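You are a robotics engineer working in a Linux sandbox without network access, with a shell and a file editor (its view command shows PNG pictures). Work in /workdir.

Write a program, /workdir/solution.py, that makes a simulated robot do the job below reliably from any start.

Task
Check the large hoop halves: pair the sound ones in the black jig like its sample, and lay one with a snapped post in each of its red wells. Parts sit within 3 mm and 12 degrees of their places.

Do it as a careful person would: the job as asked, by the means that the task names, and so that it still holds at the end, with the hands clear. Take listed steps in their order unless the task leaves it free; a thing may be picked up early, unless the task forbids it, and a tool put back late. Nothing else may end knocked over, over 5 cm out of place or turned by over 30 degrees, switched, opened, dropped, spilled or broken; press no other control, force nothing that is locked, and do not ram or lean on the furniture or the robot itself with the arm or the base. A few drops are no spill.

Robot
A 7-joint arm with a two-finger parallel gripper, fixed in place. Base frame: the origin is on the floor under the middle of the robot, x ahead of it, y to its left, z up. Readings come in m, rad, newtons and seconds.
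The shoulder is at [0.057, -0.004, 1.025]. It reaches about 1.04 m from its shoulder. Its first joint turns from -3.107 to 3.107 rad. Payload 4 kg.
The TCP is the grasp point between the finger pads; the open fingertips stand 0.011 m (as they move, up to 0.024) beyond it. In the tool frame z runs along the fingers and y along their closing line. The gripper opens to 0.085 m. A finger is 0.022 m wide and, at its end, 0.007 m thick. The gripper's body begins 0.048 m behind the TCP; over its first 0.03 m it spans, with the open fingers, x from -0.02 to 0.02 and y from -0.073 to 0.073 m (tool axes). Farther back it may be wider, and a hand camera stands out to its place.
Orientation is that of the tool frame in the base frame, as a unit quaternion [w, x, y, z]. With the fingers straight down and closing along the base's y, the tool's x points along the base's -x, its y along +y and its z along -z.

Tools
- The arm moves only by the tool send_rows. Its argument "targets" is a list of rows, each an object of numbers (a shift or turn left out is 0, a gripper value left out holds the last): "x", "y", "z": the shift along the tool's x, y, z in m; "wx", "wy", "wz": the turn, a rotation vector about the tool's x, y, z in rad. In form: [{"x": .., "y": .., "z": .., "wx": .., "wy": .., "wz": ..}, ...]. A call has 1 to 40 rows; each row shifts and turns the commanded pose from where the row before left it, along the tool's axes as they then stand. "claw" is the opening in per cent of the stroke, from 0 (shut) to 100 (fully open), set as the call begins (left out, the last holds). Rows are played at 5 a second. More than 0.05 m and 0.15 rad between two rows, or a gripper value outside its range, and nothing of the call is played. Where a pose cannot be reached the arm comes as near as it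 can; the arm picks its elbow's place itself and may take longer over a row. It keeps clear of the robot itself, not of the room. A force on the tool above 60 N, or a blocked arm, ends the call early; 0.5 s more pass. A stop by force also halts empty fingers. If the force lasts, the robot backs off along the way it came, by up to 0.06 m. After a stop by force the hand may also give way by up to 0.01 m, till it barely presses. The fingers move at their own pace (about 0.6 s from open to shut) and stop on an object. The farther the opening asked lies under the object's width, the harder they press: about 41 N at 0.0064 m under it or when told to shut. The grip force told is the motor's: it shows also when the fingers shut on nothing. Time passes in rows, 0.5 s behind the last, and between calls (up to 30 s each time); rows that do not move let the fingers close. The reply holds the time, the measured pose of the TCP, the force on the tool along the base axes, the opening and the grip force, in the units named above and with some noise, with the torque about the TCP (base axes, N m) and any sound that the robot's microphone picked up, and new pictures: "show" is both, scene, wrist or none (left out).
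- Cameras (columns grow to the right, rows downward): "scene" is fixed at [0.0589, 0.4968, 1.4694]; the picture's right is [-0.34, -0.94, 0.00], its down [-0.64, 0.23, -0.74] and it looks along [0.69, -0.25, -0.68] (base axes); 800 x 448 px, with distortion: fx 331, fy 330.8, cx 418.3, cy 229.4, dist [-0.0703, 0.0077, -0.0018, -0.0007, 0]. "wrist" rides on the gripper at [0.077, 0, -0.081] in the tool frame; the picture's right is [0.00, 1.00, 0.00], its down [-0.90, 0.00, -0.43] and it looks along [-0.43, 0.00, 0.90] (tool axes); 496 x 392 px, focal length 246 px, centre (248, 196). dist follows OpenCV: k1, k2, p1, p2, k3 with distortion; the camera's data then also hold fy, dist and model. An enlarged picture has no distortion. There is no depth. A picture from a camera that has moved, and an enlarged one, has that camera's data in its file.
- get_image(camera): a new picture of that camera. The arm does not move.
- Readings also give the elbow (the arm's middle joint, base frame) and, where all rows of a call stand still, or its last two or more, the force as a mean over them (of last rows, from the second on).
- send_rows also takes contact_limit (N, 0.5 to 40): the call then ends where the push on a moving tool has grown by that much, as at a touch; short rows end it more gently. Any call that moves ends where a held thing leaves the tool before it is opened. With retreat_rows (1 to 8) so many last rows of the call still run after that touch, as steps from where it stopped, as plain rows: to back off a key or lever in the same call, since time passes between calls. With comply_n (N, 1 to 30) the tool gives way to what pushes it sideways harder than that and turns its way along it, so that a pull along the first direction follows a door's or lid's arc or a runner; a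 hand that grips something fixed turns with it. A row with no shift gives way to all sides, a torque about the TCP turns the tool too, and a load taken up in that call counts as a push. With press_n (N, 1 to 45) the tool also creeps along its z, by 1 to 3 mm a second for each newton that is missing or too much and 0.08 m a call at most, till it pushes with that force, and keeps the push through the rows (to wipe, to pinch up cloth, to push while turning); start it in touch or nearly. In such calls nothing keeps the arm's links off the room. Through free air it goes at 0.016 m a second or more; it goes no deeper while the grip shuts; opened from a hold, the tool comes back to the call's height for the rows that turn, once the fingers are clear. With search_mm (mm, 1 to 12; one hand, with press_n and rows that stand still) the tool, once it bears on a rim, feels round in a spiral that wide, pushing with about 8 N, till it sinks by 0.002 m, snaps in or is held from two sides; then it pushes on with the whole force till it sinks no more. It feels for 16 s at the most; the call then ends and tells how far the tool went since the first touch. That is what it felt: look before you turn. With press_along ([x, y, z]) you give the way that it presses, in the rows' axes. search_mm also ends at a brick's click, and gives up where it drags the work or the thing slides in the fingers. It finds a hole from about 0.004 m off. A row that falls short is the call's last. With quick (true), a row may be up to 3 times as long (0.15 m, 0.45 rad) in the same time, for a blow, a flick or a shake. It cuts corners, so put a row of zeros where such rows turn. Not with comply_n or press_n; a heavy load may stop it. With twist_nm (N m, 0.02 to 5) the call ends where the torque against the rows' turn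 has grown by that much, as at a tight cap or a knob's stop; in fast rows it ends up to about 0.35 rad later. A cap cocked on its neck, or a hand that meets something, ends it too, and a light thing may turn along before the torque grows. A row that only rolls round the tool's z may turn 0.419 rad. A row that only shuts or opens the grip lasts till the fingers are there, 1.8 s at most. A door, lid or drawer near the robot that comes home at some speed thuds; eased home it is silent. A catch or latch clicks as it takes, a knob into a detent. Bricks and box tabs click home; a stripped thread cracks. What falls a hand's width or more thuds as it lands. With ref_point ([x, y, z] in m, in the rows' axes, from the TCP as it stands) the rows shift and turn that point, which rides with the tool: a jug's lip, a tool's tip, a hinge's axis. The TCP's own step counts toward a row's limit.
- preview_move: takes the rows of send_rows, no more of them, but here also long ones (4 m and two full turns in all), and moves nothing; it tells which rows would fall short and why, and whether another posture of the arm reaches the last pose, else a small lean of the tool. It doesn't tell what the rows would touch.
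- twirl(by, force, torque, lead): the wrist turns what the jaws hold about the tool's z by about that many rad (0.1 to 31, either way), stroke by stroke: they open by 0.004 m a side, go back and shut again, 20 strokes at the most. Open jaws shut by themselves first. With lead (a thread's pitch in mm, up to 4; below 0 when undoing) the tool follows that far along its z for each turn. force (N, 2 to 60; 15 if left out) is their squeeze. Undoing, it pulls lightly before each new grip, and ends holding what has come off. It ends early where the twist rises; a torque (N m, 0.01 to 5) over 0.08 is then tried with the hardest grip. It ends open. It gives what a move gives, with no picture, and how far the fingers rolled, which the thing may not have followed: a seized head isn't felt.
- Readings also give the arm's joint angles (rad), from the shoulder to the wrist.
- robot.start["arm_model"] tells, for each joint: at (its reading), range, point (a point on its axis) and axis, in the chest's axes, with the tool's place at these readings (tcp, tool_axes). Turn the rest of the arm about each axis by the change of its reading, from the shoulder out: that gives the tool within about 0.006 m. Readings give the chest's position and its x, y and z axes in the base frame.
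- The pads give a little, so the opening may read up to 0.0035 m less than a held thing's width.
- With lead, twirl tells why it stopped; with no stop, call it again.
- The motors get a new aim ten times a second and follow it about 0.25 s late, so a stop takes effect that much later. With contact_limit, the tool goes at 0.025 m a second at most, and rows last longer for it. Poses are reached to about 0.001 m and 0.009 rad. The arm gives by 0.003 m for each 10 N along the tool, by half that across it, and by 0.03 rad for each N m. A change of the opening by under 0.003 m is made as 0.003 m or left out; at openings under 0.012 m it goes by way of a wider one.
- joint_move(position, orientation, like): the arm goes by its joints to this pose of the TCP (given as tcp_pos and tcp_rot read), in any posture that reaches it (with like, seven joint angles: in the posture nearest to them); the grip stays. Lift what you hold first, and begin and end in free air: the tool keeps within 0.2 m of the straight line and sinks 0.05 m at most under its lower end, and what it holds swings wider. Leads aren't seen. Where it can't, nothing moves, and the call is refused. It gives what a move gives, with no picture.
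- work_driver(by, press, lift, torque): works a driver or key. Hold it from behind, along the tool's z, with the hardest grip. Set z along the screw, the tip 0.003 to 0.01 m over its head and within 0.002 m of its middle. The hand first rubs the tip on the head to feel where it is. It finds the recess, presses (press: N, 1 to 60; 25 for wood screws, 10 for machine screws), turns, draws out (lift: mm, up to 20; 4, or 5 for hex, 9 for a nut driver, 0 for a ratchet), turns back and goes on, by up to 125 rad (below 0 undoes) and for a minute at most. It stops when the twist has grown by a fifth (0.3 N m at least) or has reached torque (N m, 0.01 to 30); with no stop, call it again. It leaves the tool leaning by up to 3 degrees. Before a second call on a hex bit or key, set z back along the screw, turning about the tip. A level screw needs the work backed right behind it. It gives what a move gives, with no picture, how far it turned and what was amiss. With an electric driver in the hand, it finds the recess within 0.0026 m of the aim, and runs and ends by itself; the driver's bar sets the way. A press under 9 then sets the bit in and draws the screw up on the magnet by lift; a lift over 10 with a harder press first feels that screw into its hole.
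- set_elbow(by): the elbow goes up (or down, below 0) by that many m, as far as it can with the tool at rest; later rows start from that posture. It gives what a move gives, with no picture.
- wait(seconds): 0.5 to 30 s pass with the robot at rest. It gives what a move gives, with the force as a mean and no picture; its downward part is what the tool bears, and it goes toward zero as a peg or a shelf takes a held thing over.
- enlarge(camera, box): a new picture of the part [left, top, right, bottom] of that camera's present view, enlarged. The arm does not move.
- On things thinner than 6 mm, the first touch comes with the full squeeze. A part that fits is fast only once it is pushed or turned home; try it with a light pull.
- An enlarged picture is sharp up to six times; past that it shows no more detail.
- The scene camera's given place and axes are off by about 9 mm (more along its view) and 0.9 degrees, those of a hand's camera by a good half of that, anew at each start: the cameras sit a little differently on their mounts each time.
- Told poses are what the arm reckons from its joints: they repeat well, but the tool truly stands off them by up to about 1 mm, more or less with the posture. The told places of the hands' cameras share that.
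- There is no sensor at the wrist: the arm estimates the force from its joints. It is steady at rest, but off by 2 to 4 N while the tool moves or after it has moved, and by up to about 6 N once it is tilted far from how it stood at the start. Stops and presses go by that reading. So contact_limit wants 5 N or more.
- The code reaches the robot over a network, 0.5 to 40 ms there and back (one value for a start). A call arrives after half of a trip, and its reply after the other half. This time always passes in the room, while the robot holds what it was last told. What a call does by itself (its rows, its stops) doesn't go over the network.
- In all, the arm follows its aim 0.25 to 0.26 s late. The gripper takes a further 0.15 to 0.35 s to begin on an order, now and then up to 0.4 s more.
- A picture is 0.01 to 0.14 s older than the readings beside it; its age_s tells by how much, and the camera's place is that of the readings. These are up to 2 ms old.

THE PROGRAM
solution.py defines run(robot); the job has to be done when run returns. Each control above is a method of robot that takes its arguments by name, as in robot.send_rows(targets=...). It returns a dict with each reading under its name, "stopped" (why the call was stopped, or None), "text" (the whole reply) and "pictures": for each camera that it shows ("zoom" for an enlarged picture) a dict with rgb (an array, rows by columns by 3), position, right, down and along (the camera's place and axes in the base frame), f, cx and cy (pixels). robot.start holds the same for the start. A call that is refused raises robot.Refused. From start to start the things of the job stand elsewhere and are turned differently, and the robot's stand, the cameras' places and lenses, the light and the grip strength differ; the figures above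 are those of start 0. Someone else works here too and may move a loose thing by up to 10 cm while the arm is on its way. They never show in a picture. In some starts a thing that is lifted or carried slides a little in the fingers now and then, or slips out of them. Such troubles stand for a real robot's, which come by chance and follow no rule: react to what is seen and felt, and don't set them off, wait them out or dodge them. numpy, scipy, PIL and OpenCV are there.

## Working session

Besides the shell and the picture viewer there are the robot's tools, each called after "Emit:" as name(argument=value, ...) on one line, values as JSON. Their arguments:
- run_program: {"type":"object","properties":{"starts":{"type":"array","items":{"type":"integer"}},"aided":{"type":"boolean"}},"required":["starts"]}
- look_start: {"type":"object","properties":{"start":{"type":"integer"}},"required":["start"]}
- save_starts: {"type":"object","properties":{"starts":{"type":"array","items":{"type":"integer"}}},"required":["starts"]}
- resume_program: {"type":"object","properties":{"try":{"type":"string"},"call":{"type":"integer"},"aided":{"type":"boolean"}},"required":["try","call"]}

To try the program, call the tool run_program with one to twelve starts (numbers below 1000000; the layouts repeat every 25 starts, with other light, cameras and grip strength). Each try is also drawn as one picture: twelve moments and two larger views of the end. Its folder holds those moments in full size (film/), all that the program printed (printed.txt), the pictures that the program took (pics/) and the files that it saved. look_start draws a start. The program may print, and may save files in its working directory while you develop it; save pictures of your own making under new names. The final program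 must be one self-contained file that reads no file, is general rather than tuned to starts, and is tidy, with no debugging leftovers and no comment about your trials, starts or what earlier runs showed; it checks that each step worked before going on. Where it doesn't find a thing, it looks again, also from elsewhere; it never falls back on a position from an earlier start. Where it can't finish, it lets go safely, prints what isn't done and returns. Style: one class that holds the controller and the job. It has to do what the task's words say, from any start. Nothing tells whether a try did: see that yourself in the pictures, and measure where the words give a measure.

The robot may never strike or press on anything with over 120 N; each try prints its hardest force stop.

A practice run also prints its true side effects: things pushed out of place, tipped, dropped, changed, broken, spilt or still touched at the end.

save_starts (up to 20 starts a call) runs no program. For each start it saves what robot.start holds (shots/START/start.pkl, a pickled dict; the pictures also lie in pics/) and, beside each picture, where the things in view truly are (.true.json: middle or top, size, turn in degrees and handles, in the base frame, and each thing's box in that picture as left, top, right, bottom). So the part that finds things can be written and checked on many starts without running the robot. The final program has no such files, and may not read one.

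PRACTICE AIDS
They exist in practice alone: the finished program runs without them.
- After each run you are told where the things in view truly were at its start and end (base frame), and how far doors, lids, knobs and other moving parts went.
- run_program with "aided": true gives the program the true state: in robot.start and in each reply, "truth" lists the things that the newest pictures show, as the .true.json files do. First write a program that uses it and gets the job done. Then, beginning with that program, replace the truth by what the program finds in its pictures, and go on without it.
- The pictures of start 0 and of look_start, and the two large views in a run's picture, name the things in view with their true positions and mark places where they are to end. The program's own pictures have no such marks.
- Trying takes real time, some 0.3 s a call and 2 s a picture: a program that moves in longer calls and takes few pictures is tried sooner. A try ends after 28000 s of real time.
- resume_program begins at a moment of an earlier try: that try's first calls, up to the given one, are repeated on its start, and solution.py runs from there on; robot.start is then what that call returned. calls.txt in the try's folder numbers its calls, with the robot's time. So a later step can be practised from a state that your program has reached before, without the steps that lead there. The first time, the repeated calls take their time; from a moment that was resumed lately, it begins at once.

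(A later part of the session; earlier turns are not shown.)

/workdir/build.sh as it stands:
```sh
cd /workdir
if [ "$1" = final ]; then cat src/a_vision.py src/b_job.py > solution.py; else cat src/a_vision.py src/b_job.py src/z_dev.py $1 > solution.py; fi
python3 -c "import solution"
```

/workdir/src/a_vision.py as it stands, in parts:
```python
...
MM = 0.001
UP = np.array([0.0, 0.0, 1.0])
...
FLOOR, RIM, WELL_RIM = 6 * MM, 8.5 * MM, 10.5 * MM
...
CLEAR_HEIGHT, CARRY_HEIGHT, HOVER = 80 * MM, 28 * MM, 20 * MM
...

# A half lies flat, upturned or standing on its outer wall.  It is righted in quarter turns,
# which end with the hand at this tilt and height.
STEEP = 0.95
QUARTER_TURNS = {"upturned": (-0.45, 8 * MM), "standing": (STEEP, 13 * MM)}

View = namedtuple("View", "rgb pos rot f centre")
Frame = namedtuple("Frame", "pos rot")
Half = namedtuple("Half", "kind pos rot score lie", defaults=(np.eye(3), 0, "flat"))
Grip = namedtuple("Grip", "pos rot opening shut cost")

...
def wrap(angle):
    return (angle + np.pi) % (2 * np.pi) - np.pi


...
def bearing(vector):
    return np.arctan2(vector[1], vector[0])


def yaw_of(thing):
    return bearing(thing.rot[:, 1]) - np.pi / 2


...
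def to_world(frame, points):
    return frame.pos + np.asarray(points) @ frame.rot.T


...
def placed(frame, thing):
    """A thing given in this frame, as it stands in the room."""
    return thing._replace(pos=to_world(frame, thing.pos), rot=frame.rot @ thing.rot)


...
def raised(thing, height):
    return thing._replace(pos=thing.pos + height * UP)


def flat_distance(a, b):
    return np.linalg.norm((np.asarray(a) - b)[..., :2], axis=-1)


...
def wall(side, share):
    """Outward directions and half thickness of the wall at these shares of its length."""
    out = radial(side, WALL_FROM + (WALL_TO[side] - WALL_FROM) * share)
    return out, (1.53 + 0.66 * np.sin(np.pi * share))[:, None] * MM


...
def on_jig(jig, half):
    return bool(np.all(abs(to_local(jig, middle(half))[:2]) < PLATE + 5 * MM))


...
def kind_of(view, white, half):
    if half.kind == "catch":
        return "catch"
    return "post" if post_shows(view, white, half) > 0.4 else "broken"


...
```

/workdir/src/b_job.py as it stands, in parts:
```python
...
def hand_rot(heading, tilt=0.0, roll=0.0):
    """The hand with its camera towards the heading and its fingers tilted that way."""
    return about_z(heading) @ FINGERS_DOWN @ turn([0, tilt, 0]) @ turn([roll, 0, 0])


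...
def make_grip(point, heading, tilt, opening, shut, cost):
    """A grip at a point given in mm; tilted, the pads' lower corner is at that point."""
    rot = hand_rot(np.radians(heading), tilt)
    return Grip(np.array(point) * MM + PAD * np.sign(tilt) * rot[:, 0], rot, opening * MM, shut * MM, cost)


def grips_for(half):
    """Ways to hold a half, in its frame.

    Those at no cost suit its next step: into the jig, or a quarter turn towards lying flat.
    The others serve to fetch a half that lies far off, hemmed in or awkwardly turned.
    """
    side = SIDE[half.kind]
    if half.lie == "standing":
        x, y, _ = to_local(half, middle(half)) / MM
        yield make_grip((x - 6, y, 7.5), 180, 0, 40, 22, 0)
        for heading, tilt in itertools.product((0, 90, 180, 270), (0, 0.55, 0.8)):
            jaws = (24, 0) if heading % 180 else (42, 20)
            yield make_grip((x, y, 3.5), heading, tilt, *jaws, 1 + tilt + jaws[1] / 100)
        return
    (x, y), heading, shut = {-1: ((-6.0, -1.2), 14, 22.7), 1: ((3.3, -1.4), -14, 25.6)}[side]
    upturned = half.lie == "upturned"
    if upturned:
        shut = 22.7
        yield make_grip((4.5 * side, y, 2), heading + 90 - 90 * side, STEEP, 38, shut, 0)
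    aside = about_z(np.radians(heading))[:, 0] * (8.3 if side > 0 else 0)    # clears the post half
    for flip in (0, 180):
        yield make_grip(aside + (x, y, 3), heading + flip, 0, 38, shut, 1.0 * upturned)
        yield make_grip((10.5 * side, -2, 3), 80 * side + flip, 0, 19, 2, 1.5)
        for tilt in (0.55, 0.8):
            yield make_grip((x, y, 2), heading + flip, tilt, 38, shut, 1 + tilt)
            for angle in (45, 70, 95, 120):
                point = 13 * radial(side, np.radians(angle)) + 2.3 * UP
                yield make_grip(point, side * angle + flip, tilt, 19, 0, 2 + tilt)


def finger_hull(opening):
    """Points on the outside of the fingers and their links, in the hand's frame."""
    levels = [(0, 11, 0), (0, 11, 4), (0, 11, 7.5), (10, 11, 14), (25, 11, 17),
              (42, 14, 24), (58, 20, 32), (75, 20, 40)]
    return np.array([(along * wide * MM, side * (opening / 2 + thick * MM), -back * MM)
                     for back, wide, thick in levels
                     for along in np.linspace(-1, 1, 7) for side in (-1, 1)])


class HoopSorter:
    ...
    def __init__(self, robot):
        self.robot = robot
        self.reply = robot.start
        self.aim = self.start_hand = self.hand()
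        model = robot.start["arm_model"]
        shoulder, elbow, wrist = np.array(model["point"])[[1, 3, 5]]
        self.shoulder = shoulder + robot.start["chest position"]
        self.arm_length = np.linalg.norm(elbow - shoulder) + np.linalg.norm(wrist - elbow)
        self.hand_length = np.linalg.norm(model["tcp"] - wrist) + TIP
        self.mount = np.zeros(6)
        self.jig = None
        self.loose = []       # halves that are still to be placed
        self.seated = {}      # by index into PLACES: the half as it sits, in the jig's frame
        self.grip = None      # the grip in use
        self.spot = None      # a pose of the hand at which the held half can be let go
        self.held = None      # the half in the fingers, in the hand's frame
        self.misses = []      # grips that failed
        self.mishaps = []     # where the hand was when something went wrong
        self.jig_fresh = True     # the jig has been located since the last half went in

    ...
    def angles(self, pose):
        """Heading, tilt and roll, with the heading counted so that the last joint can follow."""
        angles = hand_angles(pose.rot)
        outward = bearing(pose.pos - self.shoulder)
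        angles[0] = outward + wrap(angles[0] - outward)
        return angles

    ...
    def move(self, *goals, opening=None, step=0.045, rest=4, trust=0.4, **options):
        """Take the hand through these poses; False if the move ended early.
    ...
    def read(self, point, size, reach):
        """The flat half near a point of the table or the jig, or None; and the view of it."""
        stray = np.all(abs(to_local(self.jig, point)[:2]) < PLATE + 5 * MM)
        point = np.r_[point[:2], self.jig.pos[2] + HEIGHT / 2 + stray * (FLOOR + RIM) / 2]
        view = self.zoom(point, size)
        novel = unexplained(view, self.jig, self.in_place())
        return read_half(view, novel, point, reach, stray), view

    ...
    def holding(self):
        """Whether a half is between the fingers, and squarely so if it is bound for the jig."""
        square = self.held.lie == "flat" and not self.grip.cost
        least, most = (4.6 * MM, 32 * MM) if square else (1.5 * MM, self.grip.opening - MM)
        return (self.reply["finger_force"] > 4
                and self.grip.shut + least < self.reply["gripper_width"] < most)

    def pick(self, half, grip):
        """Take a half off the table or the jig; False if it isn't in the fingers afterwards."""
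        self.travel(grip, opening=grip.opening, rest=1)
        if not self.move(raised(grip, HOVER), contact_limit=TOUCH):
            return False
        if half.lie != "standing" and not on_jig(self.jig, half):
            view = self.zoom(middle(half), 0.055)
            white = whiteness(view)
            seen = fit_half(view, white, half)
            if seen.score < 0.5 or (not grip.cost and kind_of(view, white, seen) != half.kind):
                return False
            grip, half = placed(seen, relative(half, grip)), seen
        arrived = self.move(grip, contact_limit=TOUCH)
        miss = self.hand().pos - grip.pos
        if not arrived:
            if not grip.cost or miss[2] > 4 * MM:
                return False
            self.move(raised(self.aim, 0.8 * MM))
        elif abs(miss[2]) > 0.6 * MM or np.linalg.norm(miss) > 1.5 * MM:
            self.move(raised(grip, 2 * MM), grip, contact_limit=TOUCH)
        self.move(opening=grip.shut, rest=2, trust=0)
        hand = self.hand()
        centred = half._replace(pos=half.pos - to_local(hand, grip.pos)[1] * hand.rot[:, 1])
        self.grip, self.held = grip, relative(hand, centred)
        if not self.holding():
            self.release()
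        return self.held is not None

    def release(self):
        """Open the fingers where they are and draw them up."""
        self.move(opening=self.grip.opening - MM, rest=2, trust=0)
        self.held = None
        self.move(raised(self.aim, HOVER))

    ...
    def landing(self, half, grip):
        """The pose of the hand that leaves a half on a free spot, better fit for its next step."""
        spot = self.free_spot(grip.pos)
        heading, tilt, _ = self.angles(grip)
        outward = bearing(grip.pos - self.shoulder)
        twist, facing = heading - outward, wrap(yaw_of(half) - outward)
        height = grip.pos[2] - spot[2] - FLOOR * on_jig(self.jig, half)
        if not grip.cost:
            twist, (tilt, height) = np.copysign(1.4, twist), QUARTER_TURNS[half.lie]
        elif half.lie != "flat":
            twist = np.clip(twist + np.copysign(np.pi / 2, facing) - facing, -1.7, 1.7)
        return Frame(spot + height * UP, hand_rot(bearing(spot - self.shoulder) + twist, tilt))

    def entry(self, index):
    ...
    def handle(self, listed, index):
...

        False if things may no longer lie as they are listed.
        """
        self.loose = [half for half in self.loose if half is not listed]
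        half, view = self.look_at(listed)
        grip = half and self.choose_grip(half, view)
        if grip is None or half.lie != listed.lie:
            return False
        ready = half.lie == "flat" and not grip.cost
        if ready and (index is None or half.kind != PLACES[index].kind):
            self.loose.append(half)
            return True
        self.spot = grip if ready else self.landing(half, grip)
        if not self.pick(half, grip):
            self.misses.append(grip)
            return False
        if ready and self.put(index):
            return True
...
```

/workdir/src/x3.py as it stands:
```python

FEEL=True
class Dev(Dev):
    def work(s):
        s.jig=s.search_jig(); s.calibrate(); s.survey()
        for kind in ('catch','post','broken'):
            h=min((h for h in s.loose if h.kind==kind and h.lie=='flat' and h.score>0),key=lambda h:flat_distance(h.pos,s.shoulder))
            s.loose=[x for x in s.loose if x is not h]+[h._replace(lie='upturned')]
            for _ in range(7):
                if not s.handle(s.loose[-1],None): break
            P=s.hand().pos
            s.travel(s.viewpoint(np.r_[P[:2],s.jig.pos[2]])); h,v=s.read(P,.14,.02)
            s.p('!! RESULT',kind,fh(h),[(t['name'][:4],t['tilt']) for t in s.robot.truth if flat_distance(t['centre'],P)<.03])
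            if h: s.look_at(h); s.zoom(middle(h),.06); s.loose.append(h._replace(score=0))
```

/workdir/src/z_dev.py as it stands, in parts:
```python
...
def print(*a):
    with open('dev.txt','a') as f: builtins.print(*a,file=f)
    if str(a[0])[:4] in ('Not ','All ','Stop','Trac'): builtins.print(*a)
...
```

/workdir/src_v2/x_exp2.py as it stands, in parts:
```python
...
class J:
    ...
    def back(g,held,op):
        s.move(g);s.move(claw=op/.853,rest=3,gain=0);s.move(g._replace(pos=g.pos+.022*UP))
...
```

Emit:
resume_program(try="014_start6", call=73, aided=true)

```text
start 6: the program ran to its end; ended at 151 s after 16 calls; force stops 0; side effects: none; picture: runs/015_start6/film.png
truly, at the start (base frame, m): black pairing jig middle [0.725, 0.0, 0.767], turned -90.0 degrees; post half middle [0.617, 0.325, 0.764], turned 113.0 degrees; beaded catch half middle [0.573, 0.069, 0.764], turned 94.0 degrees; post half middle [0.751, 0.382, 0.764], turned 52.0 degrees; broken hoop half middle [0.69, 0.245, 0.764], turned 31.0 degrees; beaded catch half middle [0.569, -0.052, 0.764], turned 143.0 degrees; post half middle [0.572, 0.119, 0.764], turned -133.0 degrees; beaded catch half middle [0.738, 0.212, 0.764], turned 0.0 degrees; post half middle [0.656, 0.171, 0.764], turned -171.0 degrees; beaded catch half middle [0.562, -0.266, 0.764], turned 15.0 degrees; post half middle [0.568, 0.002, 0.764], turned -26.0 degrees; beaded catch half middle [0.641, -0.196, 0.764], turned -105.0 degrees; post half middle [0.59, -0.207, 0.764], turned 55.0 degrees; beaded catch half middle [0.68, -0.235, 0.764], turned -92.0 degrees; broken hoop half middle [0.62, 0.007, 0.764], turned 75.0 degrees; post half middle [0.633, -0.286, 0.764], turned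 -24.0 degrees
truly, at the end (base frame, m): black pairing jig middle [0.725, 0.0, 0.767], turned -90.0 degrees; post half middle [0.617, 0.325, 0.764], turned 113.0 degrees; beaded catch half middle [0.573, 0.069, 0.764], turned 94.0 degrees; post half middle [0.751, 0.382, 0.764], turned 52.0 degrees; broken hoop half middle [0.69, 0.245, 0.764], turned 31.0 degrees; beaded catch half middle [0.611, -0.085, 0.769], turned 163.0 degrees; post half middle [0.572, 0.119, 0.764], turned -133.0 degrees; beaded catch half middle [0.738, 0.212, 0.764], turned 0.0 degrees; post half middle [0.656, 0.171, 0.764], turned -171.0 degrees; beaded catch half middle [0.562, -0.266, 0.764], turned 15.0 degrees; post half middle [0.568, 0.002, 0.764], turned -26.0 degrees; beaded catch half middle [0.641, -0.196, 0.764], turned -105.0 degrees; post half middle [0.59, -0.207, 0.764], turned 55.0 degrees; beaded catch half middle [0.68, -0.235, 0.764], turned -92.0 degrees; broken hoop half middle [0.62, 0.007, 0.764], turned 75.0 degrees; post half middle [0.633, -0.286, 0.764], turned -24.0 degrees
None [0.6114, -0.092, 0.7909] [-0.001, -0.598, 0.802, -0.004] 0.0399 0.0 [([0.615, -0.086, 0.769], 163.0, 90)]
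36 [0.6113, -0.092, 0.7909] [-0.001, -0.598, 0.802, -0.004] 0.036 0.2 [([0.615, -0.086, 0.769], 163.0, 90)]
33 [0.6113, -0.092, 0.7909] [-0.001, -0.598, 0.802, -0.004] 0.0333 0.0 [([0.614, -0.086, 0.769], 163.0, 90)]
30 [0.6113, -0.092, 0.7909] [-0.001, -0.598, 0.802, -0.004] 0.0303 0.9 [([0.613, -0.086, 0.769], 163.0, 90)]
27 [0.6112, -0.092, 0.7907] [-0.001, -0.598, 0.802, -0.004] 0.0276 0.1 [([0.612, -0.085, 0.77], 163.0, 90)]
24 [0.6112, -0.0919, 0.7907] [-0.001, -0.598, 0.802, -0.004] 0.0237 0.1 [([0.614, -0.086, 0.771], 163.0, 90)]
21 [0.611, -0.0919, 0.7918] [-0.001, -0.598, 0.802, -0.004] 0.0204 0.1 [([0.615, -0.086, 0.771], 163.0, 90)]
40 [0.6111, -0.0919, 0.7918] [-0.001, -0.598, 0.802, -0.004] 0.0405 0.1 [([0.611, -0.085, 0.769], 163.0, 90)]
```

View /workdir/runs/015_start6/seq.png

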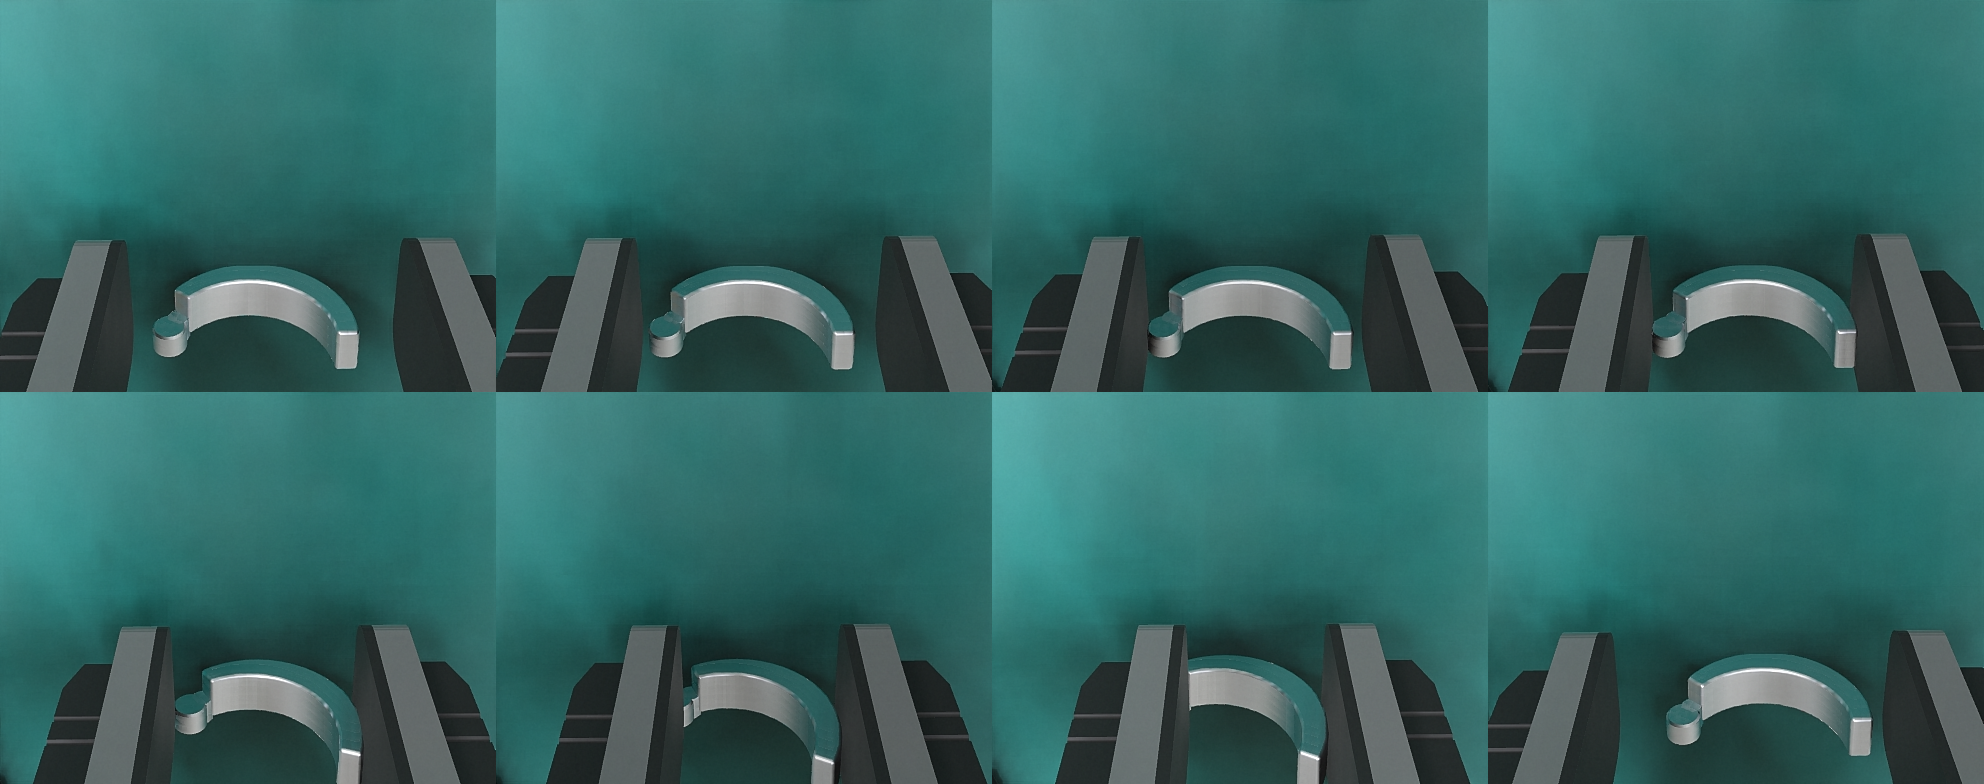

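```bash
cd /workdir && python3 - <<'EOF'
import re
a=open('src/a_vision.py').read(); b=open('src/b_job.py').read()
a=a.replace('''# A half lies flat, upturned or standing on its outer wall.  It is righted in quarter turns,
# which end with the hand at this tilt and height.
STEEP = 0.95
QUARTER_TURNS = {"upturned": (-0.45, 8 * MM), "standing": (STEEP, 13 * MM)}

''','')
a=a.replace('''Half = namedtuple("Half", "kind pos rot score lie", defaults=(np.eye(3), 0, "flat"))
''','''# A half's lie is flat, upturned or standing (on edge).
Half = namedtuple("Half", "kind pos rot score lie", defaults=(np.eye(3), 0, "flat"))
''')
b=b.replace('''        yield make_grip((x - 6, y, 7.5), 180, 0, 40, 22, 0)
        for heading, tilt in itertools.product((0, 90, 180, 270), (0, 0.55, 0.8)):
            jaws = (24, 0) if heading % 180 else (42, 20)
            yield make_grip((x, y, 3.5), heading, tilt, *jaws, 1 + tilt + jaws[1] / 100)
        return
''','''        for heading, along in itertools.product((90, 270), (-5, 5)):
            yield make_grip((x, y + along, 7), heading, 0, 14, 0, 0)
            for tilt in (0, 0.55, 0.8):
                yield make_grip((x, y + along, 2.5), heading, tilt, 20, 0, 1 + tilt)
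        return
''')
b=b.replace("yield make_grip((4.5 * side, y, 2), heading + 90 - 90 * side, STEEP, 38, shut, 0)","yield make_grip((3.4 * side, y, 1.0), heading + 90 - 90 * side, 0.95, 38, shut, 0)")
b=b.replace('''        twist, facing = heading - outward, wrap(yaw_of(half) - outward)
        height = grip.pos[2] - spot[2] - FLOOR * on_jig(self.jig, half)
        if not grip.cost:
            twist, (tilt, height) = np.copysign(1.4, twist), QUARTER_TURNS[half.lie]
        elif half.lie != "flat":
            twist = np.clip(twist + np.copysign(np.pi / 2, facing) - facing, -1.7, 1.7)
        return Frame(spot + height * UP, hand_rot(bearing(spot - self.shoulder) + twist, tilt))
''','''        twist, roll = heading - outward, 0
        height = grip.pos[2] - spot[2] - FLOOR * on_jig(self.jig, half)
        if half.lie != "flat" and grip.cost:
            turning = placed(half, next(grips_for(half)))
            twist = np.clip(wrap(heading - self.angles(turning)[0]), -1.7, 1.7)
        elif half.lie == "upturned":
            twist, tilt, height = np.copysign(1.4, twist), -0.45, 8 * MM
        elif half.lie == "standing":
            way = np.sign(grip.rot[:, 1] @ half.rot[:, 0])
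            twist, roll, height = -1.4 * way, 0.9 * way, 11 * MM
        heading = bearing(spot - self.shoulder) + twist
        return Frame(spot + height * UP, hand_rot(heading, tilt, roll))
''')
b=b.replace('''        """Open the fingers where they are and draw them up."""''','''        """Open the fingers where they are and draw them back."""''')
b=b.replace('''        self.held = None
        self.move(raised(self.aim, HOVER))
''','''        self.held = None
        self.move(self.aim._replace(pos=to_world(self.aim, -HOVER * UP)))
''')
b=b.replace('''            if not grip.cost or miss[2] > 4 * MM:''','''            if is_ready(half, grip) or miss[2] > 4 * MM:''')
b=b.replace('''(not grip.cost and kind_of(view, white, seen) != half.kind)''','''(is_ready(half, grip) and kind_of(view, white, seen) != half.kind)''')
b=b.replace('''        square = self.held.lie == "flat" and not self.grip.cost
''','''        square = is_ready(self.held, self.grip)
''')
b=b.replace('''        ready = half.lie == "flat" and not grip.cost
''','''        ready = is_ready(half, grip)
''')
b=b.replace('''def finger_hull(''','''def is_ready(half, grip):
    """Whether a half, held so, can go straight into the jig."""
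    return half.lie == "flat" and not grip.cost


def finger_hull(''')
open('src/a_vision.py','w').write(a); open('src/b_job.py','w').write(b)
x=open('src/x3.py').read().replace('FEEL=True\n','')
open('src/x3.py','w').write(x)
EOF
sh build.sh src/x3.py; grep -v drift runs/014_start10/dev.txt | cut -c1-170 | head -40
```

```text
[11 39] calib True [ 0.0028 -0.002   0.0042  0.007  -0.0047  0.0042] [0.5753 0.1494 0.7589] -89.95
[14 45] !! feel [0.7 0.4 0.2] [0.4, -0.8, 7.2]
[18 56] !! feel [ 0.3 -0.5  0.2] [2.4, -0.4, 5.6]
[24 63]  read post [467.7 337.3 762.6] yaw -46.2 sc 0.77 | T post h [0.469, 0.336, 0.764] -46.0 0
[48 83] SURVEY {'catch': 7, 'post': 7, 'broken': 2, 'Jcatch': 1} open ['p', 'c', 'p', 'c', 'p', 'c', 'p', 'c', 'p', 'c', 'p', 'c', 'p', 'c', 'b', 'b'] [0.77, 0.84, 0.86, 
[48 83] HANDLE None UPTURNEDc [470.9 108.6 762.6] yaw -98.5 sc 1.00
[50 87]  read catch [470.8 107.6 762.6] yaw -98.6 sc 1.00 | T beaded [0.471, 0.109, 0.764] -99.0 0
[50 87]  LOOK upturned UPTURNEDc [470.8 107.6 762.6] yaw -98.6 sc 1.00 0 | T beaded [0.471, 0.109, 0.764] -99.0 0
[50 87]  GRIP (1.0, array([ 1.18, -0.  ,  0.  ]), 0.038) r 0.431
[57 99]  pick 0.0313 36.0 z 3.7
[61 105] HANDLE None UPTURNEDc [543.8 352.5 762. ] yaw -53.7 sc 1.00
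[63 109]  read catch [544.4 351.7 762.6] yaw -55.4 sc 1.00 | T beaded [0.544, 0.353, 0.764] -55.0 0
[63 109]  LOOK upturned UPTURNEDc [544.4 351.7 762.6] yaw -55.4 sc 1.00 0 | T beaded [0.544, 0.353, 0.764] -55.0 0
[63 109]  GRIP (1.0, array([ 1.93, -0.  ,  0.  ]), 0.038) r 0.604
[70 120]  pick 0.0313 36.1 z 3.2
[74 126] HANDLE None UPTURNEDc [503.5 393.6 763.6] yaw -48.4 sc 1.00
[76 130]  read catch [504.3 392.2 762.6] yaw -49.8 sc 1.00 | T beaded [0.503, 0.394, 0.764] -50.0 0
[76 130]  LOOK upturned UPTURNEDc [504.3 392.2 762.6] yaw -49.8 sc 1.00 0 | T beaded [0.503, 0.394, 0.764] -50.0 0
[76 130]  GRIP (1.0, array([ 2.03, -0.  ,  0.  ]), 0.038) r 0.599
[83 142]  pick 0.0313 36.5 z 3.2
[87 147] HANDLE None UPTURNEDc [564.6 352.8 763.2] yaw -54.7 sc 1.00
[89 151]  read catch [564.9 351.7 762.6] yaw -54.9 sc 1.00 | T beaded [0.564, 0.353, 0.764] -55.0 0
[89 151]  LOOK upturned UPTURNEDc [564.9 351.7 762.6] yaw -54.9 sc 1.00 0 | T beaded [0.564, 0.353, 0.764] -55.0 0
[89 151]  GRIP (1.0, array([ 1.94, -0.  ,  0.  ]), 0.038) r 0.621
[96 162]  pick 0.0313 35.7 z 3.2
[100 168] HANDLE None UPTURNEDc [504.  392.6 762.6] yaw -48.1 sc 1.00
[102 171]  read catch [504.6 391.5 762.6] yaw -47.8 sc 1.00 | T beaded [0.504, 0.393, 0.764] -48.0 0
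[102 171]  LOOK upturned UPTURNEDc [504.6 391.5 762.6] yaw -47.8 sc 1.00 0 | T beaded [0.504, 0.393, 0.764] -48.0 0
[109 185]  pick 0.0313 36.4 z 10.9
[113 193] HANDLE None STANDINGc [559.5 355.  762.6] yaw -45.1 sc 0.00
[115 197]  read None | T beaded [0.561, 0.352, 0.769] 46.0 90
[115 197]  LOOK standing STANDINGc [560.3 349.8 762.6] yaw -42.0 sc 0.00 False | T beaded [0.561, 0.352, 0.769] 46.0 90
[121 210]  RELEASE-EMPTY 0.022 0.1 [0.5562 0.3542 0.7665]
[123 212]  PICKFAIL 0.0389 0.1 z 27.6
[123 212] SETBACK
[125 217]  read None | T beaded [0.563, 0.355, 0.769] 50.0 90
[125 217] !! RESULT catch None [('bead', 90)]
[125 217] HANDLE None UPTURNEDp [424.4  34.2 762.6] yaw 81.4 sc 0.91
[127 220]  read post [424.   33.8 762.6] yaw 80.9 sc 0.89 | T post h [0.423, 0.037, 0.764] 81.0 0
[127 220]  LOOK upturned UPTURNEDp [424.   33.8 762.6] yaw 80.9 sc 0.89 0 | T post h [0.423, 0.037, 0.764] 81.0 0
```

Emit:
run_program(starts=[10,14,6], aided=true)

```text
start 10: the program ran to its end; ended at 180 s after 102 calls; force stops 0; side effects: none; picture: runs/016_start10/film.png
truly, at the start (base frame, m): black pairing jig middle [0.575, 0.15, 0.767], turned -90.0 degrees; beaded catch half middle [0.465, 0.268, 0.764], turned 143.0 degrees; post half middle [0.471, 0.188, 0.764], turned 75.0 degrees; beaded catch half middle [0.471, 0.109, 0.764], turned -99.0 degrees; post half middle [0.423, 0.037, 0.764], turned 81.0 degrees; beaded catch half middle [0.622, -0.066, 0.764], turned -84.0 degrees; post half middle [0.697, -0.037, 0.764], turned -47.0 degrees; beaded catch half middle [0.488, -0.217, 0.764], turned 104.0 degrees; broken hoop half middle [0.457, -0.038, 0.764], turned 92.0 degrees; post half middle [0.513, -0.028, 0.764], turned 140.0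 degrees; beaded catch half middle [0.514, -0.17, 0.764], turned 62.0 degrees
truly, at the end (base frame, m): black pairing jig middle [0.575, 0.15, 0.767], turned -90.0 degrees; beaded catch half middle [0.465, 0.268, 0.764], turned 143.0 degrees; post half middle [0.471, 0.188, 0.764], turned 75.0 degrees; beaded catch half middle [0.45, 0.169, 0.764], turned -95.0 degrees; beaded catch half middle [0.622, -0.066, 0.764], turned -84.0 degrees; post half middle [0.697, -0.037, 0.764], turned -47.0 degrees; beaded catch half middle [0.488, -0.217, 0.764], turned 104.0 degrees; broken hoop half middle [0.558, -0.068, 0.764], turned -144.0 degrees; post half middle [0.513, -0.028, 0.764], turned 140.0 degrees; beaded catch half middle [0.514, -0.17, 0.764], turned 62.0 degrees; broken parts tray middle [0.71, 0.065, 0.77], turned 86.0 degrees; good parts tray middle [0.815, 0.065, 0.77], turned 93.0 degrees; bent parts tray middle [0.81, 0.19, 0.77], turned 88.0 degrees; magnifying glass middle [0.695, 0.27, 0.769], turned 105.0 degrees
truly, parts that move: samples drawer slides from 0 (shut) to 105 (open) mm: 0 at the start, 0 to 0 on the way, 0 at the end; plated drawer slides from 0 (shut) to 105 (open) mm: 0 at the start, 0 to 0 on the way, 0 at the end
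Not done: 7 of the post halves not in place.
Not done: 7 of the catch halves not in place.
Not done: 2 of the broken halves not in place.

start 14: the program ran to its end; ended at 189 s after 107 calls; force stops 0; side effects: none; picture: runs/016_start14/film.png
truly, at the start (base frame, m): black pairing jig middle [0.725, -0.05, 0.767], turned -90.0 degrees; post half middle [0.612, -0.12, 0.764], turned -128.0 degrees; beaded catch half middle [0.613, 0.062, 0.764], turned -13.0 degrees; post half middle [0.631, -0.062, 0.764], turned -159.0 degrees; broken hoop half middle [0.627, 0.158, 0.764], turned 98.0 degrees; beaded catch half middle [0.598, 0.286, 0.764], turned 107.0 degrees; post half middle [0.754, 0.129, 0.764], turned -180.0 degrees; beaded catch half middle [0.696, 0.253, 0.764], turned -139.0 degrees; post half middle [0.723, 0.183, 0.764], turned -158.0 degrees; beaded catch half middle [0.707, 0.126, 0.764], turned -132.0 degrees; post half middle [0.78, -0.285, 0.764], turned 59.0 degrees; beaded catch half middle [0.688, -0.327, 0.764], turned 44.0 degrees; post half middle [0.683, -0.228, 0.764], turned 149.0 degrees; beaded catch half middle [0.566, -0.186, 0.764], turned 74.0 degrees; broken hoop half middle [0.648, -0.412, 0.764], turned 22.0 degrees; post half middle [0.634, -0.246, 0.764], turned -157.0 degrees
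truly, at the end (base frame, m): black pairing jig middle [0.725, -0.05, 0.767], turned -90.0 degrees; post half middle [0.61, -0.116, 0.764], turned -140.0 degrees; beaded catch half middle [0.613, 0.062, 0.764], turned -13.0 degrees; post half middle [0.631, -0.062, 0.764], turned -159.0 degrees; broken hoop half middle [0.629, 0.15, 0.764], turned 122.0 degrees; beaded catch half middle [0.598, 0.286, 0.764], turned 107.0 degrees; post half middle [0.754, 0.129, 0.764], turned -180.0 degrees; beaded catch half middle [0.696, 0.253, 0.764], turned -139.0 degrees; post half middle [0.723, 0.183, 0.764], turned -158.0 degrees; beaded catch half middle [0.707, 0.126, 0.764], turned -132.0 degrees; post half middle [0.78, -0.285, 0.764], turned 59.0 degrees; post half middle [0.683, -0.228, 0.764], turned 149.0 degrees; beaded catch half middle [0.577, -0.338, 0.769], turned -136.0 degrees; post half middle [0.634, -0.246, 0.764], turned -157.0 degrees; magnifying glass middle [0.845, 0.07, 0.769], turned 105.0 degrees; lid middle [0.855, 0.28, 0.811], turned 94.0 degrees
Not done: 7 of the post halves not in place.
Not done: 7 of the catch halves not in place.
Not done: 2 of the broken halves not in place.

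start 6: the program ran to its end; ended at 241 s after 136 calls; force stops 0; side effects: none; picture: runs/016_start6/film.png
truly, at the start (base frame, m): black pairing jig middle [0.725, 0.0, 0.767], turned -90.0 degrees; post half middle [0.617, 0.325, 0.764], turned 113.0 degrees; beaded catch half middle [0.573, 0.069, 0.764], turned 94.0 degrees; post half middle [0.751, 0.382, 0.764], turned 52.0 degrees; broken hoop half middle [0.69, 0.245, 0.764], turned 31.0 degrees; beaded catch half middle [0.569, -0.052, 0.764], turned 143.0 degrees; post half middle [0.572, 0.119, 0.764], turned -133.0 degrees; beaded catch half middle [0.738, 0.212, 0.764], turned 0.0 degrees; post half middle [0.656, 0.171, 0.764], turned -171.0 degrees; beaded catch half middle [0.562, -0.266, 0.764], turned 15.0 degrees; post half middle [0.568, 0.002, 0.764], turned -26.0 degrees; beaded catch half middle [0.641, -0.196, 0.764], turned -105.0 degrees; post half middle [0.59, -0.207, 0.764], turned 55.0 degrees; beaded catch half middle [0.68, -0.235, 0.764], turned -92.0 degrees; broken hoop half middle [0.62, 0.007, 0.764], turned 75.0 degrees; post half middle [0.633, -0.286, 0.764], turned -24.0 degrees
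truly, at the end (base frame, m): black pairing jig middle [0.725, 0.0, 0.767], turned -90.0 degrees; post half middle [0.617, 0.325, 0.764], turned 113.0 degrees; beaded catch half middle [0.573, 0.069, 0.764], turned 94.0 degrees; post half middle [0.751, 0.382, 0.764], turned 52.0 degrees; broken hoop half middle [0.69, 0.245, 0.764], turned 31.0 degrees; beaded catch half middle [0.622, 0.217, 0.769], turned -81.0 degrees; post half middle [0.572, 0.119, 0.764], turned -133.0 degrees; beaded catch half middle [0.738, 0.212, 0.764], turned 0.0 degrees; post half middle [0.656, 0.171, 0.764], turned -171.0 degrees; beaded catch half middle [0.562, -0.266, 0.764], turned 15.0 degrees; post half middle [0.618, -0.064, 0.764], turned 64.0 degrees; beaded catch half middle [0.641, -0.196, 0.764], turned -105.0 degrees; post half middle [0.59, -0.207, 0.764], turned 55.0 degrees; beaded catch half middle [0.68, -0.235, 0.764], turned -92.0 degrees; broken hoop half middle [0.617, 0.003, 0.764], turned 85.0 degrees; post half middle [0.633, -0.286, 0.764], turned -24.0 degrees
Not done: 7 of the post halves not in place.
Not done: 7 of the catch halves not in place.
Not done: 2 of the broken halves not in place.
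```

```bash
cd /workdir && for s in 10 14 6; do echo == $s; grep -vE 'drift|read|HANDLE|SURVEY|calib|SETBACK' runs/016_start$s/dev.txt | cut -c1-150; done
```

```text
== 10
[35 63]  LOOK upturned UPTURNEDc [470.8 108.1 762.9] yaw -98.5 sc 1.00 0 | T beaded [0.471, 0.109, 0.764] -99.0 0
[35 63]  GRIP (1.0, array([ 1.18, -0.  ,  0.  ]), 0.038) r 0.431
[40 71]  PICKFAIL 0.0382 0.0 z 22.5
[42 75] !! RESULT catch None []
[44 76]  LOOK upturned UPTURNEDp [423.9  34.2 762.9] yaw 81.0 sc 0.89 0 | T post h [0.423, 0.037, 0.764] 81.0 0
[44 76]  GRIP (1.5, array([ 0.02, -0.  ,  0.  ]), 0.019) r 0.366
[51 89]  pick 0.0108 27.7 z 2.8
[57 101]  LOOK upturned UPTURNEDp [541.9 348.7 762.9] yaw -155.6 sc 0.86 0 | T post h [0.54, 0.347, 0.764] -155.0 0
[64 114]  RELEASE-EMPTY 0.0227 0.1 [0.5406 0.3522 0.7691]
[66 117]  PICKFAIL 0.0367 0.2 z 22.0
[68 121] !! RESULT post post [543.1 354.7 762.9] yaw -164.6 sc 0.87 [('post', 0)]
[73 126]  LOOK upturned UPTURNEDb [457.2 -39.4 762.9] yaw 91.3 sc 0.89 0 | T broken [0.457, -0.038, 0.764] 92.0 0
[80 139]  pick 0.031 36.0 z 10.0
[86 151]  LOOK standing STANDINGc [ 568.4 -127.4  762.9] yaw -93.5 sc 0.00 False | T broken [0.568, -0.127, 0.769] -3.0 90
[92 162]  pick 0.004 32.5 z 7.5
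[98 176] !! RESULT broken catch [558.4 -68.6 762.9] yaw 35.8 sc 0.88 [('brok', 180)]
Not done: 7 of the post halves not in place.
Not done: 7 of the catch halves not in place.
Not done: 2 of the broken halves not in place.
== 14
[36 62]  LOOK upturned UPTURNEDc [ 565.4 -186.   762.8] yaw 74.3 sc 1.00 0 | T beaded [0.566, -0.186, 0.764] 74.0 0
[36 62]  GRIP (1.5, array([-0.45, -0.  ,  0.  ]), 0.019) r 0.536
[43 74]  pick 0.0108 20.0 z 3.0
[49 85]  LOOK upturned UPTURNEDc [ 571.  -309.4  762.8] yaw -16.6 sc 1.00 0 | T beaded [0.572, -0.308, 0.764] -16.0 0
[56 97]  pick 0.0312 24.4 z 9.6
[62 110]  LOOK standing STANDINGc [ 572.2 -256.   762.8] yaw 56.3 sc 0.00 False | T beaded [0.573, -0.255, 0.769] 146.0 90
[68 121]  pick 0.004 21.2 z 7.5
[74 135] !! RESULT catch None [('bead', 90)]
[76 138]  LOOK upturned UPTURNEDp [ 611.4 -118.6  762.8] yaw -128.4 sc 0.87 0 | T post h [0.612, -0.12, 0.764] -128.0 0
[83 152]  RELEASE-EMPTY 0.0228 0.1 [ 0.6127 -0.1173  0.769 ]
[85 155]  PICKFAIL 0.0368 0.0 z 21.6
[87 160] !! RESULT post post [ 609.9 -114.6  762.8] yaw -139.9 sc 0.93 [('post', 0)]
[92 164]  LOOK upturned UPTURNEDb [626.5 155.9 762.8] yaw 98.0 sc 1.00 0 | T broken [0.627, 0.158, 0.764] 98.0 0
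[99 177]  RELEASE-EMPTY 0.0228 0.0 [0.6275 0.1535 0.7686]
[101 180]  PICKFAIL 0.0368 0.0 z 21.2
[103 186] !! RESULT broken broken [628.9 148.5 762.8] yaw 121.4 sc 1.00 [('brok', 0)]
Not done: 7 of the post halves not in place.
Not done: 7 of the catch halves not in place.
Not done: 2 of the broken halves not in place.
== 6
[35 62]  LOOK upturned UPTURNEDc [567.9 -50.5 763.9] yaw 143.7 sc 1.00 0 | T beaded [0.569, -0.052, 0.764] 143.0 0
[35 62]  GRIP (1.5, array([ 0.76, -0.  ,  0.  ]), 0.019) r 0.517
[42 73]  pick 0.0108 27.7 z 3.2
[48 86]  LOOK upturned UPTURNEDc [ 610.3 -100.4  763.9] yaw 3.7 sc 1.00 0 | T beaded [0.611, -0.1, 0.764] 4.0 0
[48 86]  GRIP (1.0, array([-0.18, -0.  ,  0.  ]), 0.038) r 0.553
[55 100]  pick 0.0312 27.2 z 2.8
[61 108]  LOOK upturned UPTURNEDc [609.8 218.2 763.9] yaw 37.2 sc 1.00 0 | T beaded [0.61, 0.219, 0.764] 37.0 0
[68 120]  pick 0.0312 27.0 z 10.4
[74 133]  LOOK standing STANDINGc [575.5 275.2 763.9] yaw 110.8 sc 0.00 False | T beaded [0.577, 0.275, 0.769] -161.0 90
[80 144]  pick 0.0039 30.3 z 7.6
[86 158] !! RESULT catch None [('bead', 90)]
[88 161]  LOOK upturned UPTURNEDp [564.6   2.4 763.9] yaw -25.7 sc 0.93 0 | T post h [0.568, 0.002, 0.764] -26.0 0
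[88 161]  GRIP (1.0, array([-0.2, -0. ,  0. ]), 0.038) r 0.514
[97 175]  pick 0.0285 19.9 z 3.4
[103 187]  LOOK upturned UPTURNEDp [613.8 -62.  763.9] yaw 76.7 sc 0.99 0 | T post h [0.614, -0.06, 0.764] 76.0 0
[110 201]  RELEASE-EMPTY 0.0225 0.0 [ 0.6145 -0.0645  0.7704]
[112 204]  PICKFAIL 0.0372 0.1 z 21.8
[114 210] !! RESULT post post [616.4 -66.3 763.9] yaw 63.8 sc 1.00 [('post', 0)]
[119 213]  LOOK upturned UPTURNEDb [619.1   6.  763.9] yaw 75.2 sc 1.00 0 | T broken [0.62, 0.007, 0.764] 75.0 0
[128 230]  RELEASE-EMPTY 0.0225 0.0 [0.6195 0.0038 0.7699]
[130 232]  PICKFAIL 0.0372 0.1 z 21.8
[132 238] !! RESULT broken broken [616.1   2.2 763.9] yaw 85.3 sc 1.00 [('brok', 0)]
Not done: 7 of the post halves not in place.
Not done: 7 of the catch halves not in place.
Not done: 2 of the broken halves not in place.
```

```bash
cd /workdir && cat > src/x4.py <<'EOF'

def run(robot):
    np.set_printoptions(suppress=True,linewidth=200,precision=4)
    r=robot.send_rows(targets=[{}],show='wrist')
    ims=[]
    steps=[(None,{})]+([(o,{}) for o in (35,32,29,26,23,38,38)] if r['gripper_width']>.02 else [(13,{})]+[(13,{'z':-.004})]*6)
    for o,row in steps:
        if o: r=robot.send_rows(targets=[row,{}],claw=o/.853)
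        z=robot.enlarge(camera='wrist',box=[168,170,328,296])
        ims.append(z['pictures']['zoom']['rgb'])
        builtins.print(o,r['tcp_pos'],r['wrist_force'],r['gripper_width'],r['finger_force'],[(t['centre'],t['yaw'],t['tilt']) for t in z['truth'] if flat_distance(t['centre'],r['tcp_pos'])<.04])
    cv2.imwrite('seq.png',np.vstack([np.hstack(ims[:4]),np.hstack(ims[4:])])[...,::-1])
EOF
sh build.sh src/x4.py
```

```text
(no output)
```

Emit:
resume_program(try="016_start14", call=70, aided=true)

```text
start 14: the program ran to its end; ended at 135 s after 16 calls; force stops 0; side effects: none; picture: runs/017_start14/film.png
truly, at the start (base frame, m): black pairing jig middle [0.725, -0.05, 0.767], turned -90.0 degrees; post half middle [0.612, -0.12, 0.764], turned -128.0 degrees; beaded catch half middle [0.613, 0.062, 0.764], turned -13.0 degrees; post half middle [0.631, -0.062, 0.764], turned -159.0 degrees; broken hoop half middle [0.627, 0.158, 0.764], turned 98.0 degrees; beaded catch half middle [0.598, 0.286, 0.764], turned 107.0 degrees; post half middle [0.754, 0.129, 0.764], turned -180.0 degrees; beaded catch half middle [0.696, 0.253, 0.764], turned -139.0 degrees; post half middle [0.723, 0.183, 0.764], turned -158.0 degrees; beaded catch half middle [0.707, 0.126, 0.764], turned -132.0 degrees; post half middle [0.78, -0.285, 0.764], turned 59.0 degrees; beaded catch half middle [0.688, -0.327, 0.764], turned 44.0 degrees; post half middle [0.683, -0.228, 0.764], turned 149.0 degrees; beaded catch half middle [0.566, -0.186, 0.764], turned 74.0 degrees; broken hoop half middle [0.648, -0.412, 0.764], turned 22.0 degrees; post half middle [0.634, -0.246, 0.764], turned -157.0 degrees
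truly, at the end (base frame, m): black pairing jig middle [0.725, -0.05, 0.767], turned -90.0 degrees; post half middle [0.612, -0.12, 0.764], turned -128.0 degrees; beaded catch half middle [0.613, 0.062, 0.764], turned -13.0 degrees; post half middle [0.631, -0.062, 0.764], turned -159.0 degrees; broken hoop half middle [0.627, 0.158, 0.764], turned 98.0 degrees; beaded catch half middle [0.598, 0.286, 0.764], turned 107.0 degrees; post half middle [0.754, 0.129, 0.764], turned -180.0 degrees; beaded catch half middle [0.696, 0.253, 0.764], turned -139.0 degrees; post half middle [0.723, 0.183, 0.764], turned -158.0 degrees; beaded catch half middle [0.707, 0.126, 0.764], turned -132.0 degrees; post half middle [0.78, -0.285, 0.764], turned 59.0 degrees; beaded catch half middle [0.688, -0.327, 0.764], turned 44.0 degrees; post half middle [0.683, -0.228, 0.764], turned 149.0 degrees; beaded catch half middle [0.577, -0.338, 0.769], turned -137.0 degrees; broken hoop half middle [0.648, -0.412, 0.764], turned 22.0 degrees; post half middle [0.634, -0.246, 0.764], turned -157.0 degrees
None [0.5606, -0.3175, 0.786] [0.0, -2.7, -0.9] 0.004 21.5 [([0.572, -0.333, 0.775], -77.0, 138)]
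13 [0.5605, -0.3175, 0.7859] [-0.1, -2.1, -1.3] 0.0128 0.1 [([0.577, -0.338, 0.769], -137.0, 90)]
13 [0.5574, -0.3157, 0.7883] [0.1, -3.2, -1.0] 0.0128 0.1 [([0.577, -0.338, 0.769], -137.0, 90)]
13 [0.556, -0.3133, 0.791] [0.5, -2.1, -1.6] 0.0128 0.0 [([0.577, -0.338, 0.769], -137.0, 90)]
13 [0.5533, -0.3112, 0.7932] [-0.7, -2.9, -0.6] 0.0128 0.0 [([0.577, -0.338, 0.769], -137.0, 90)]
13 [0.5509, -0.3096, 0.7959] [1.1, -2.8, -2.4] 0.0128 0.1 [([0.577, -0.338, 0.769], -137.0, 90)]
13 [0.5486, -0.3075, 0.7981] [1.1, -1.0, -1.0] 0.0128 0.1 []
13 [0.5466, -0.3051, 0.8011] [0.8, -2.2, 1.2] 0.0128 0.1 []
```

Emit:
resume_program(try="016_start14", call=98, aided=true)

```text
start 14: the program ran to its end; ended at 185 s after 16 calls; force stops 0; side effects: none; picture: runs/018_start14/film.png
truly, at the start (base frame, m): black pairing jig middle [0.725, -0.05, 0.767], turned -90.0 degrees; post half middle [0.612, -0.12, 0.764], turned -128.0 degrees; beaded catch half middle [0.613, 0.062, 0.764], turned -13.0 degrees; post half middle [0.631, -0.062, 0.764], turned -159.0 degrees; broken hoop half middle [0.627, 0.158, 0.764], turned 98.0 degrees; beaded catch half middle [0.598, 0.286, 0.764], turned 107.0 degrees; post half middle [0.754, 0.129, 0.764], turned -180.0 degrees; beaded catch half middle [0.696, 0.253, 0.764], turned -139.0 degrees; post half middle [0.723, 0.183, 0.764], turned -158.0 degrees; beaded catch half middle [0.707, 0.126, 0.764], turned -132.0 degrees; post half middle [0.78, -0.285, 0.764], turned 59.0 degrees; beaded catch half middle [0.688, -0.327, 0.764], turned 44.0 degrees; post half middle [0.683, -0.228, 0.764], turned 149.0 degrees; beaded catch half middle [0.566, -0.186, 0.764], turned 74.0 degrees; broken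 hoop half middle [0.648, -0.412, 0.764], turned 22.0 degrees; post half middle [0.634, -0.246, 0.764], turned -157.0 degrees
truly, at the end (base frame, m): black pairing jig middle [0.725, -0.05, 0.767], turned -90.0 degrees; post half middle [0.61, -0.116, 0.764], turned -140.0 degrees; beaded catch half middle [0.613, 0.062, 0.764], turned -13.0 degrees; post half middle [0.631, -0.062, 0.764], turned -159.0 degrees; broken hoop half middle [0.625, 0.154, 0.764], turned 104.0 degrees; beaded catch half middle [0.598, 0.286, 0.764], turned 107.0 degrees; post half middle [0.754, 0.129, 0.764], turned -180.0 degrees; post half middle [0.723, 0.183, 0.764], turned -158.0 degrees; beaded catch half middle [0.707, 0.126, 0.764], turned -132.0 degrees; magnifying glass middle [0.845, 0.07, 0.769], turned 105.0 degrees; packing box middle [0.855, 0.28, 0.786], turned 94.0 degrees; lid middle [0.855, 0.28, 0.811], turned 94.0 degrees; bent parts tray middle [0.96, -0.01, 0.77], turned 88.0 degrees; broken parts tray middle [0.86, -0.135, 0.77], turned 86.0 degrees
None [0.6204, 0.1718, 0.7826] [-0.6, -2.8, -0.9] 0.0368 0.0 [([0.627, 0.158, 0.764], 98.0, 0)]
35 [0.6204, 0.1718, 0.7825] [-0.6, -2.8, -1.0] 0.034 0.1 [([0.627, 0.158, 0.764], 98.0, 0)]
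32 [0.6204, 0.1719, 0.7825] [-0.5, -2.8, -0.9] 0.0308 0.1 [([0.627, 0.158, 0.764], 98.0, 0)]
29 [0.6204, 0.1719, 0.7825] [-0.6, -2.7, -1.2] 0.028 0.1 [([0.626, 0.156, 0.764], 101.0, 0)]
26 [0.6204, 0.1719, 0.7825] [-0.7, -2.8, -1.3] 0.0248 0.1 [([0.626, 0.155, 0.764], 103.0, 0)]
23 [0.6204, 0.1719, 0.7825] [-0.4, -2.9, -1.2] 0.022 0.1 [([0.625, 0.154, 0.764], 104.0, 0)]
38 [0.6204, 0.1719, 0.7825] [-0.6, -3.1, -1.4] 0.038 0.1 [([0.625, 0.154, 0.764], 104.0, 0)]
38 [0.6204, 0.1719, 0.7825] [-0.6, -2.8, -1.4] 0.038 0.0 [([0.625, 0.154, 0.764], 104.0, 0)]
```

```bash
cd /workdir && python3 -c "
import cv2,numpy as np
cv2.imwrite('/tmp/m.png',cv2.resize(np.vstack([cv2.imread(f'runs/{n}_start14/seq.png') for n in ('017','018')]),None,fx=.75,fy=.75,interpolation=cv2.INTER_AREA))"
```

```text
(no output)
```

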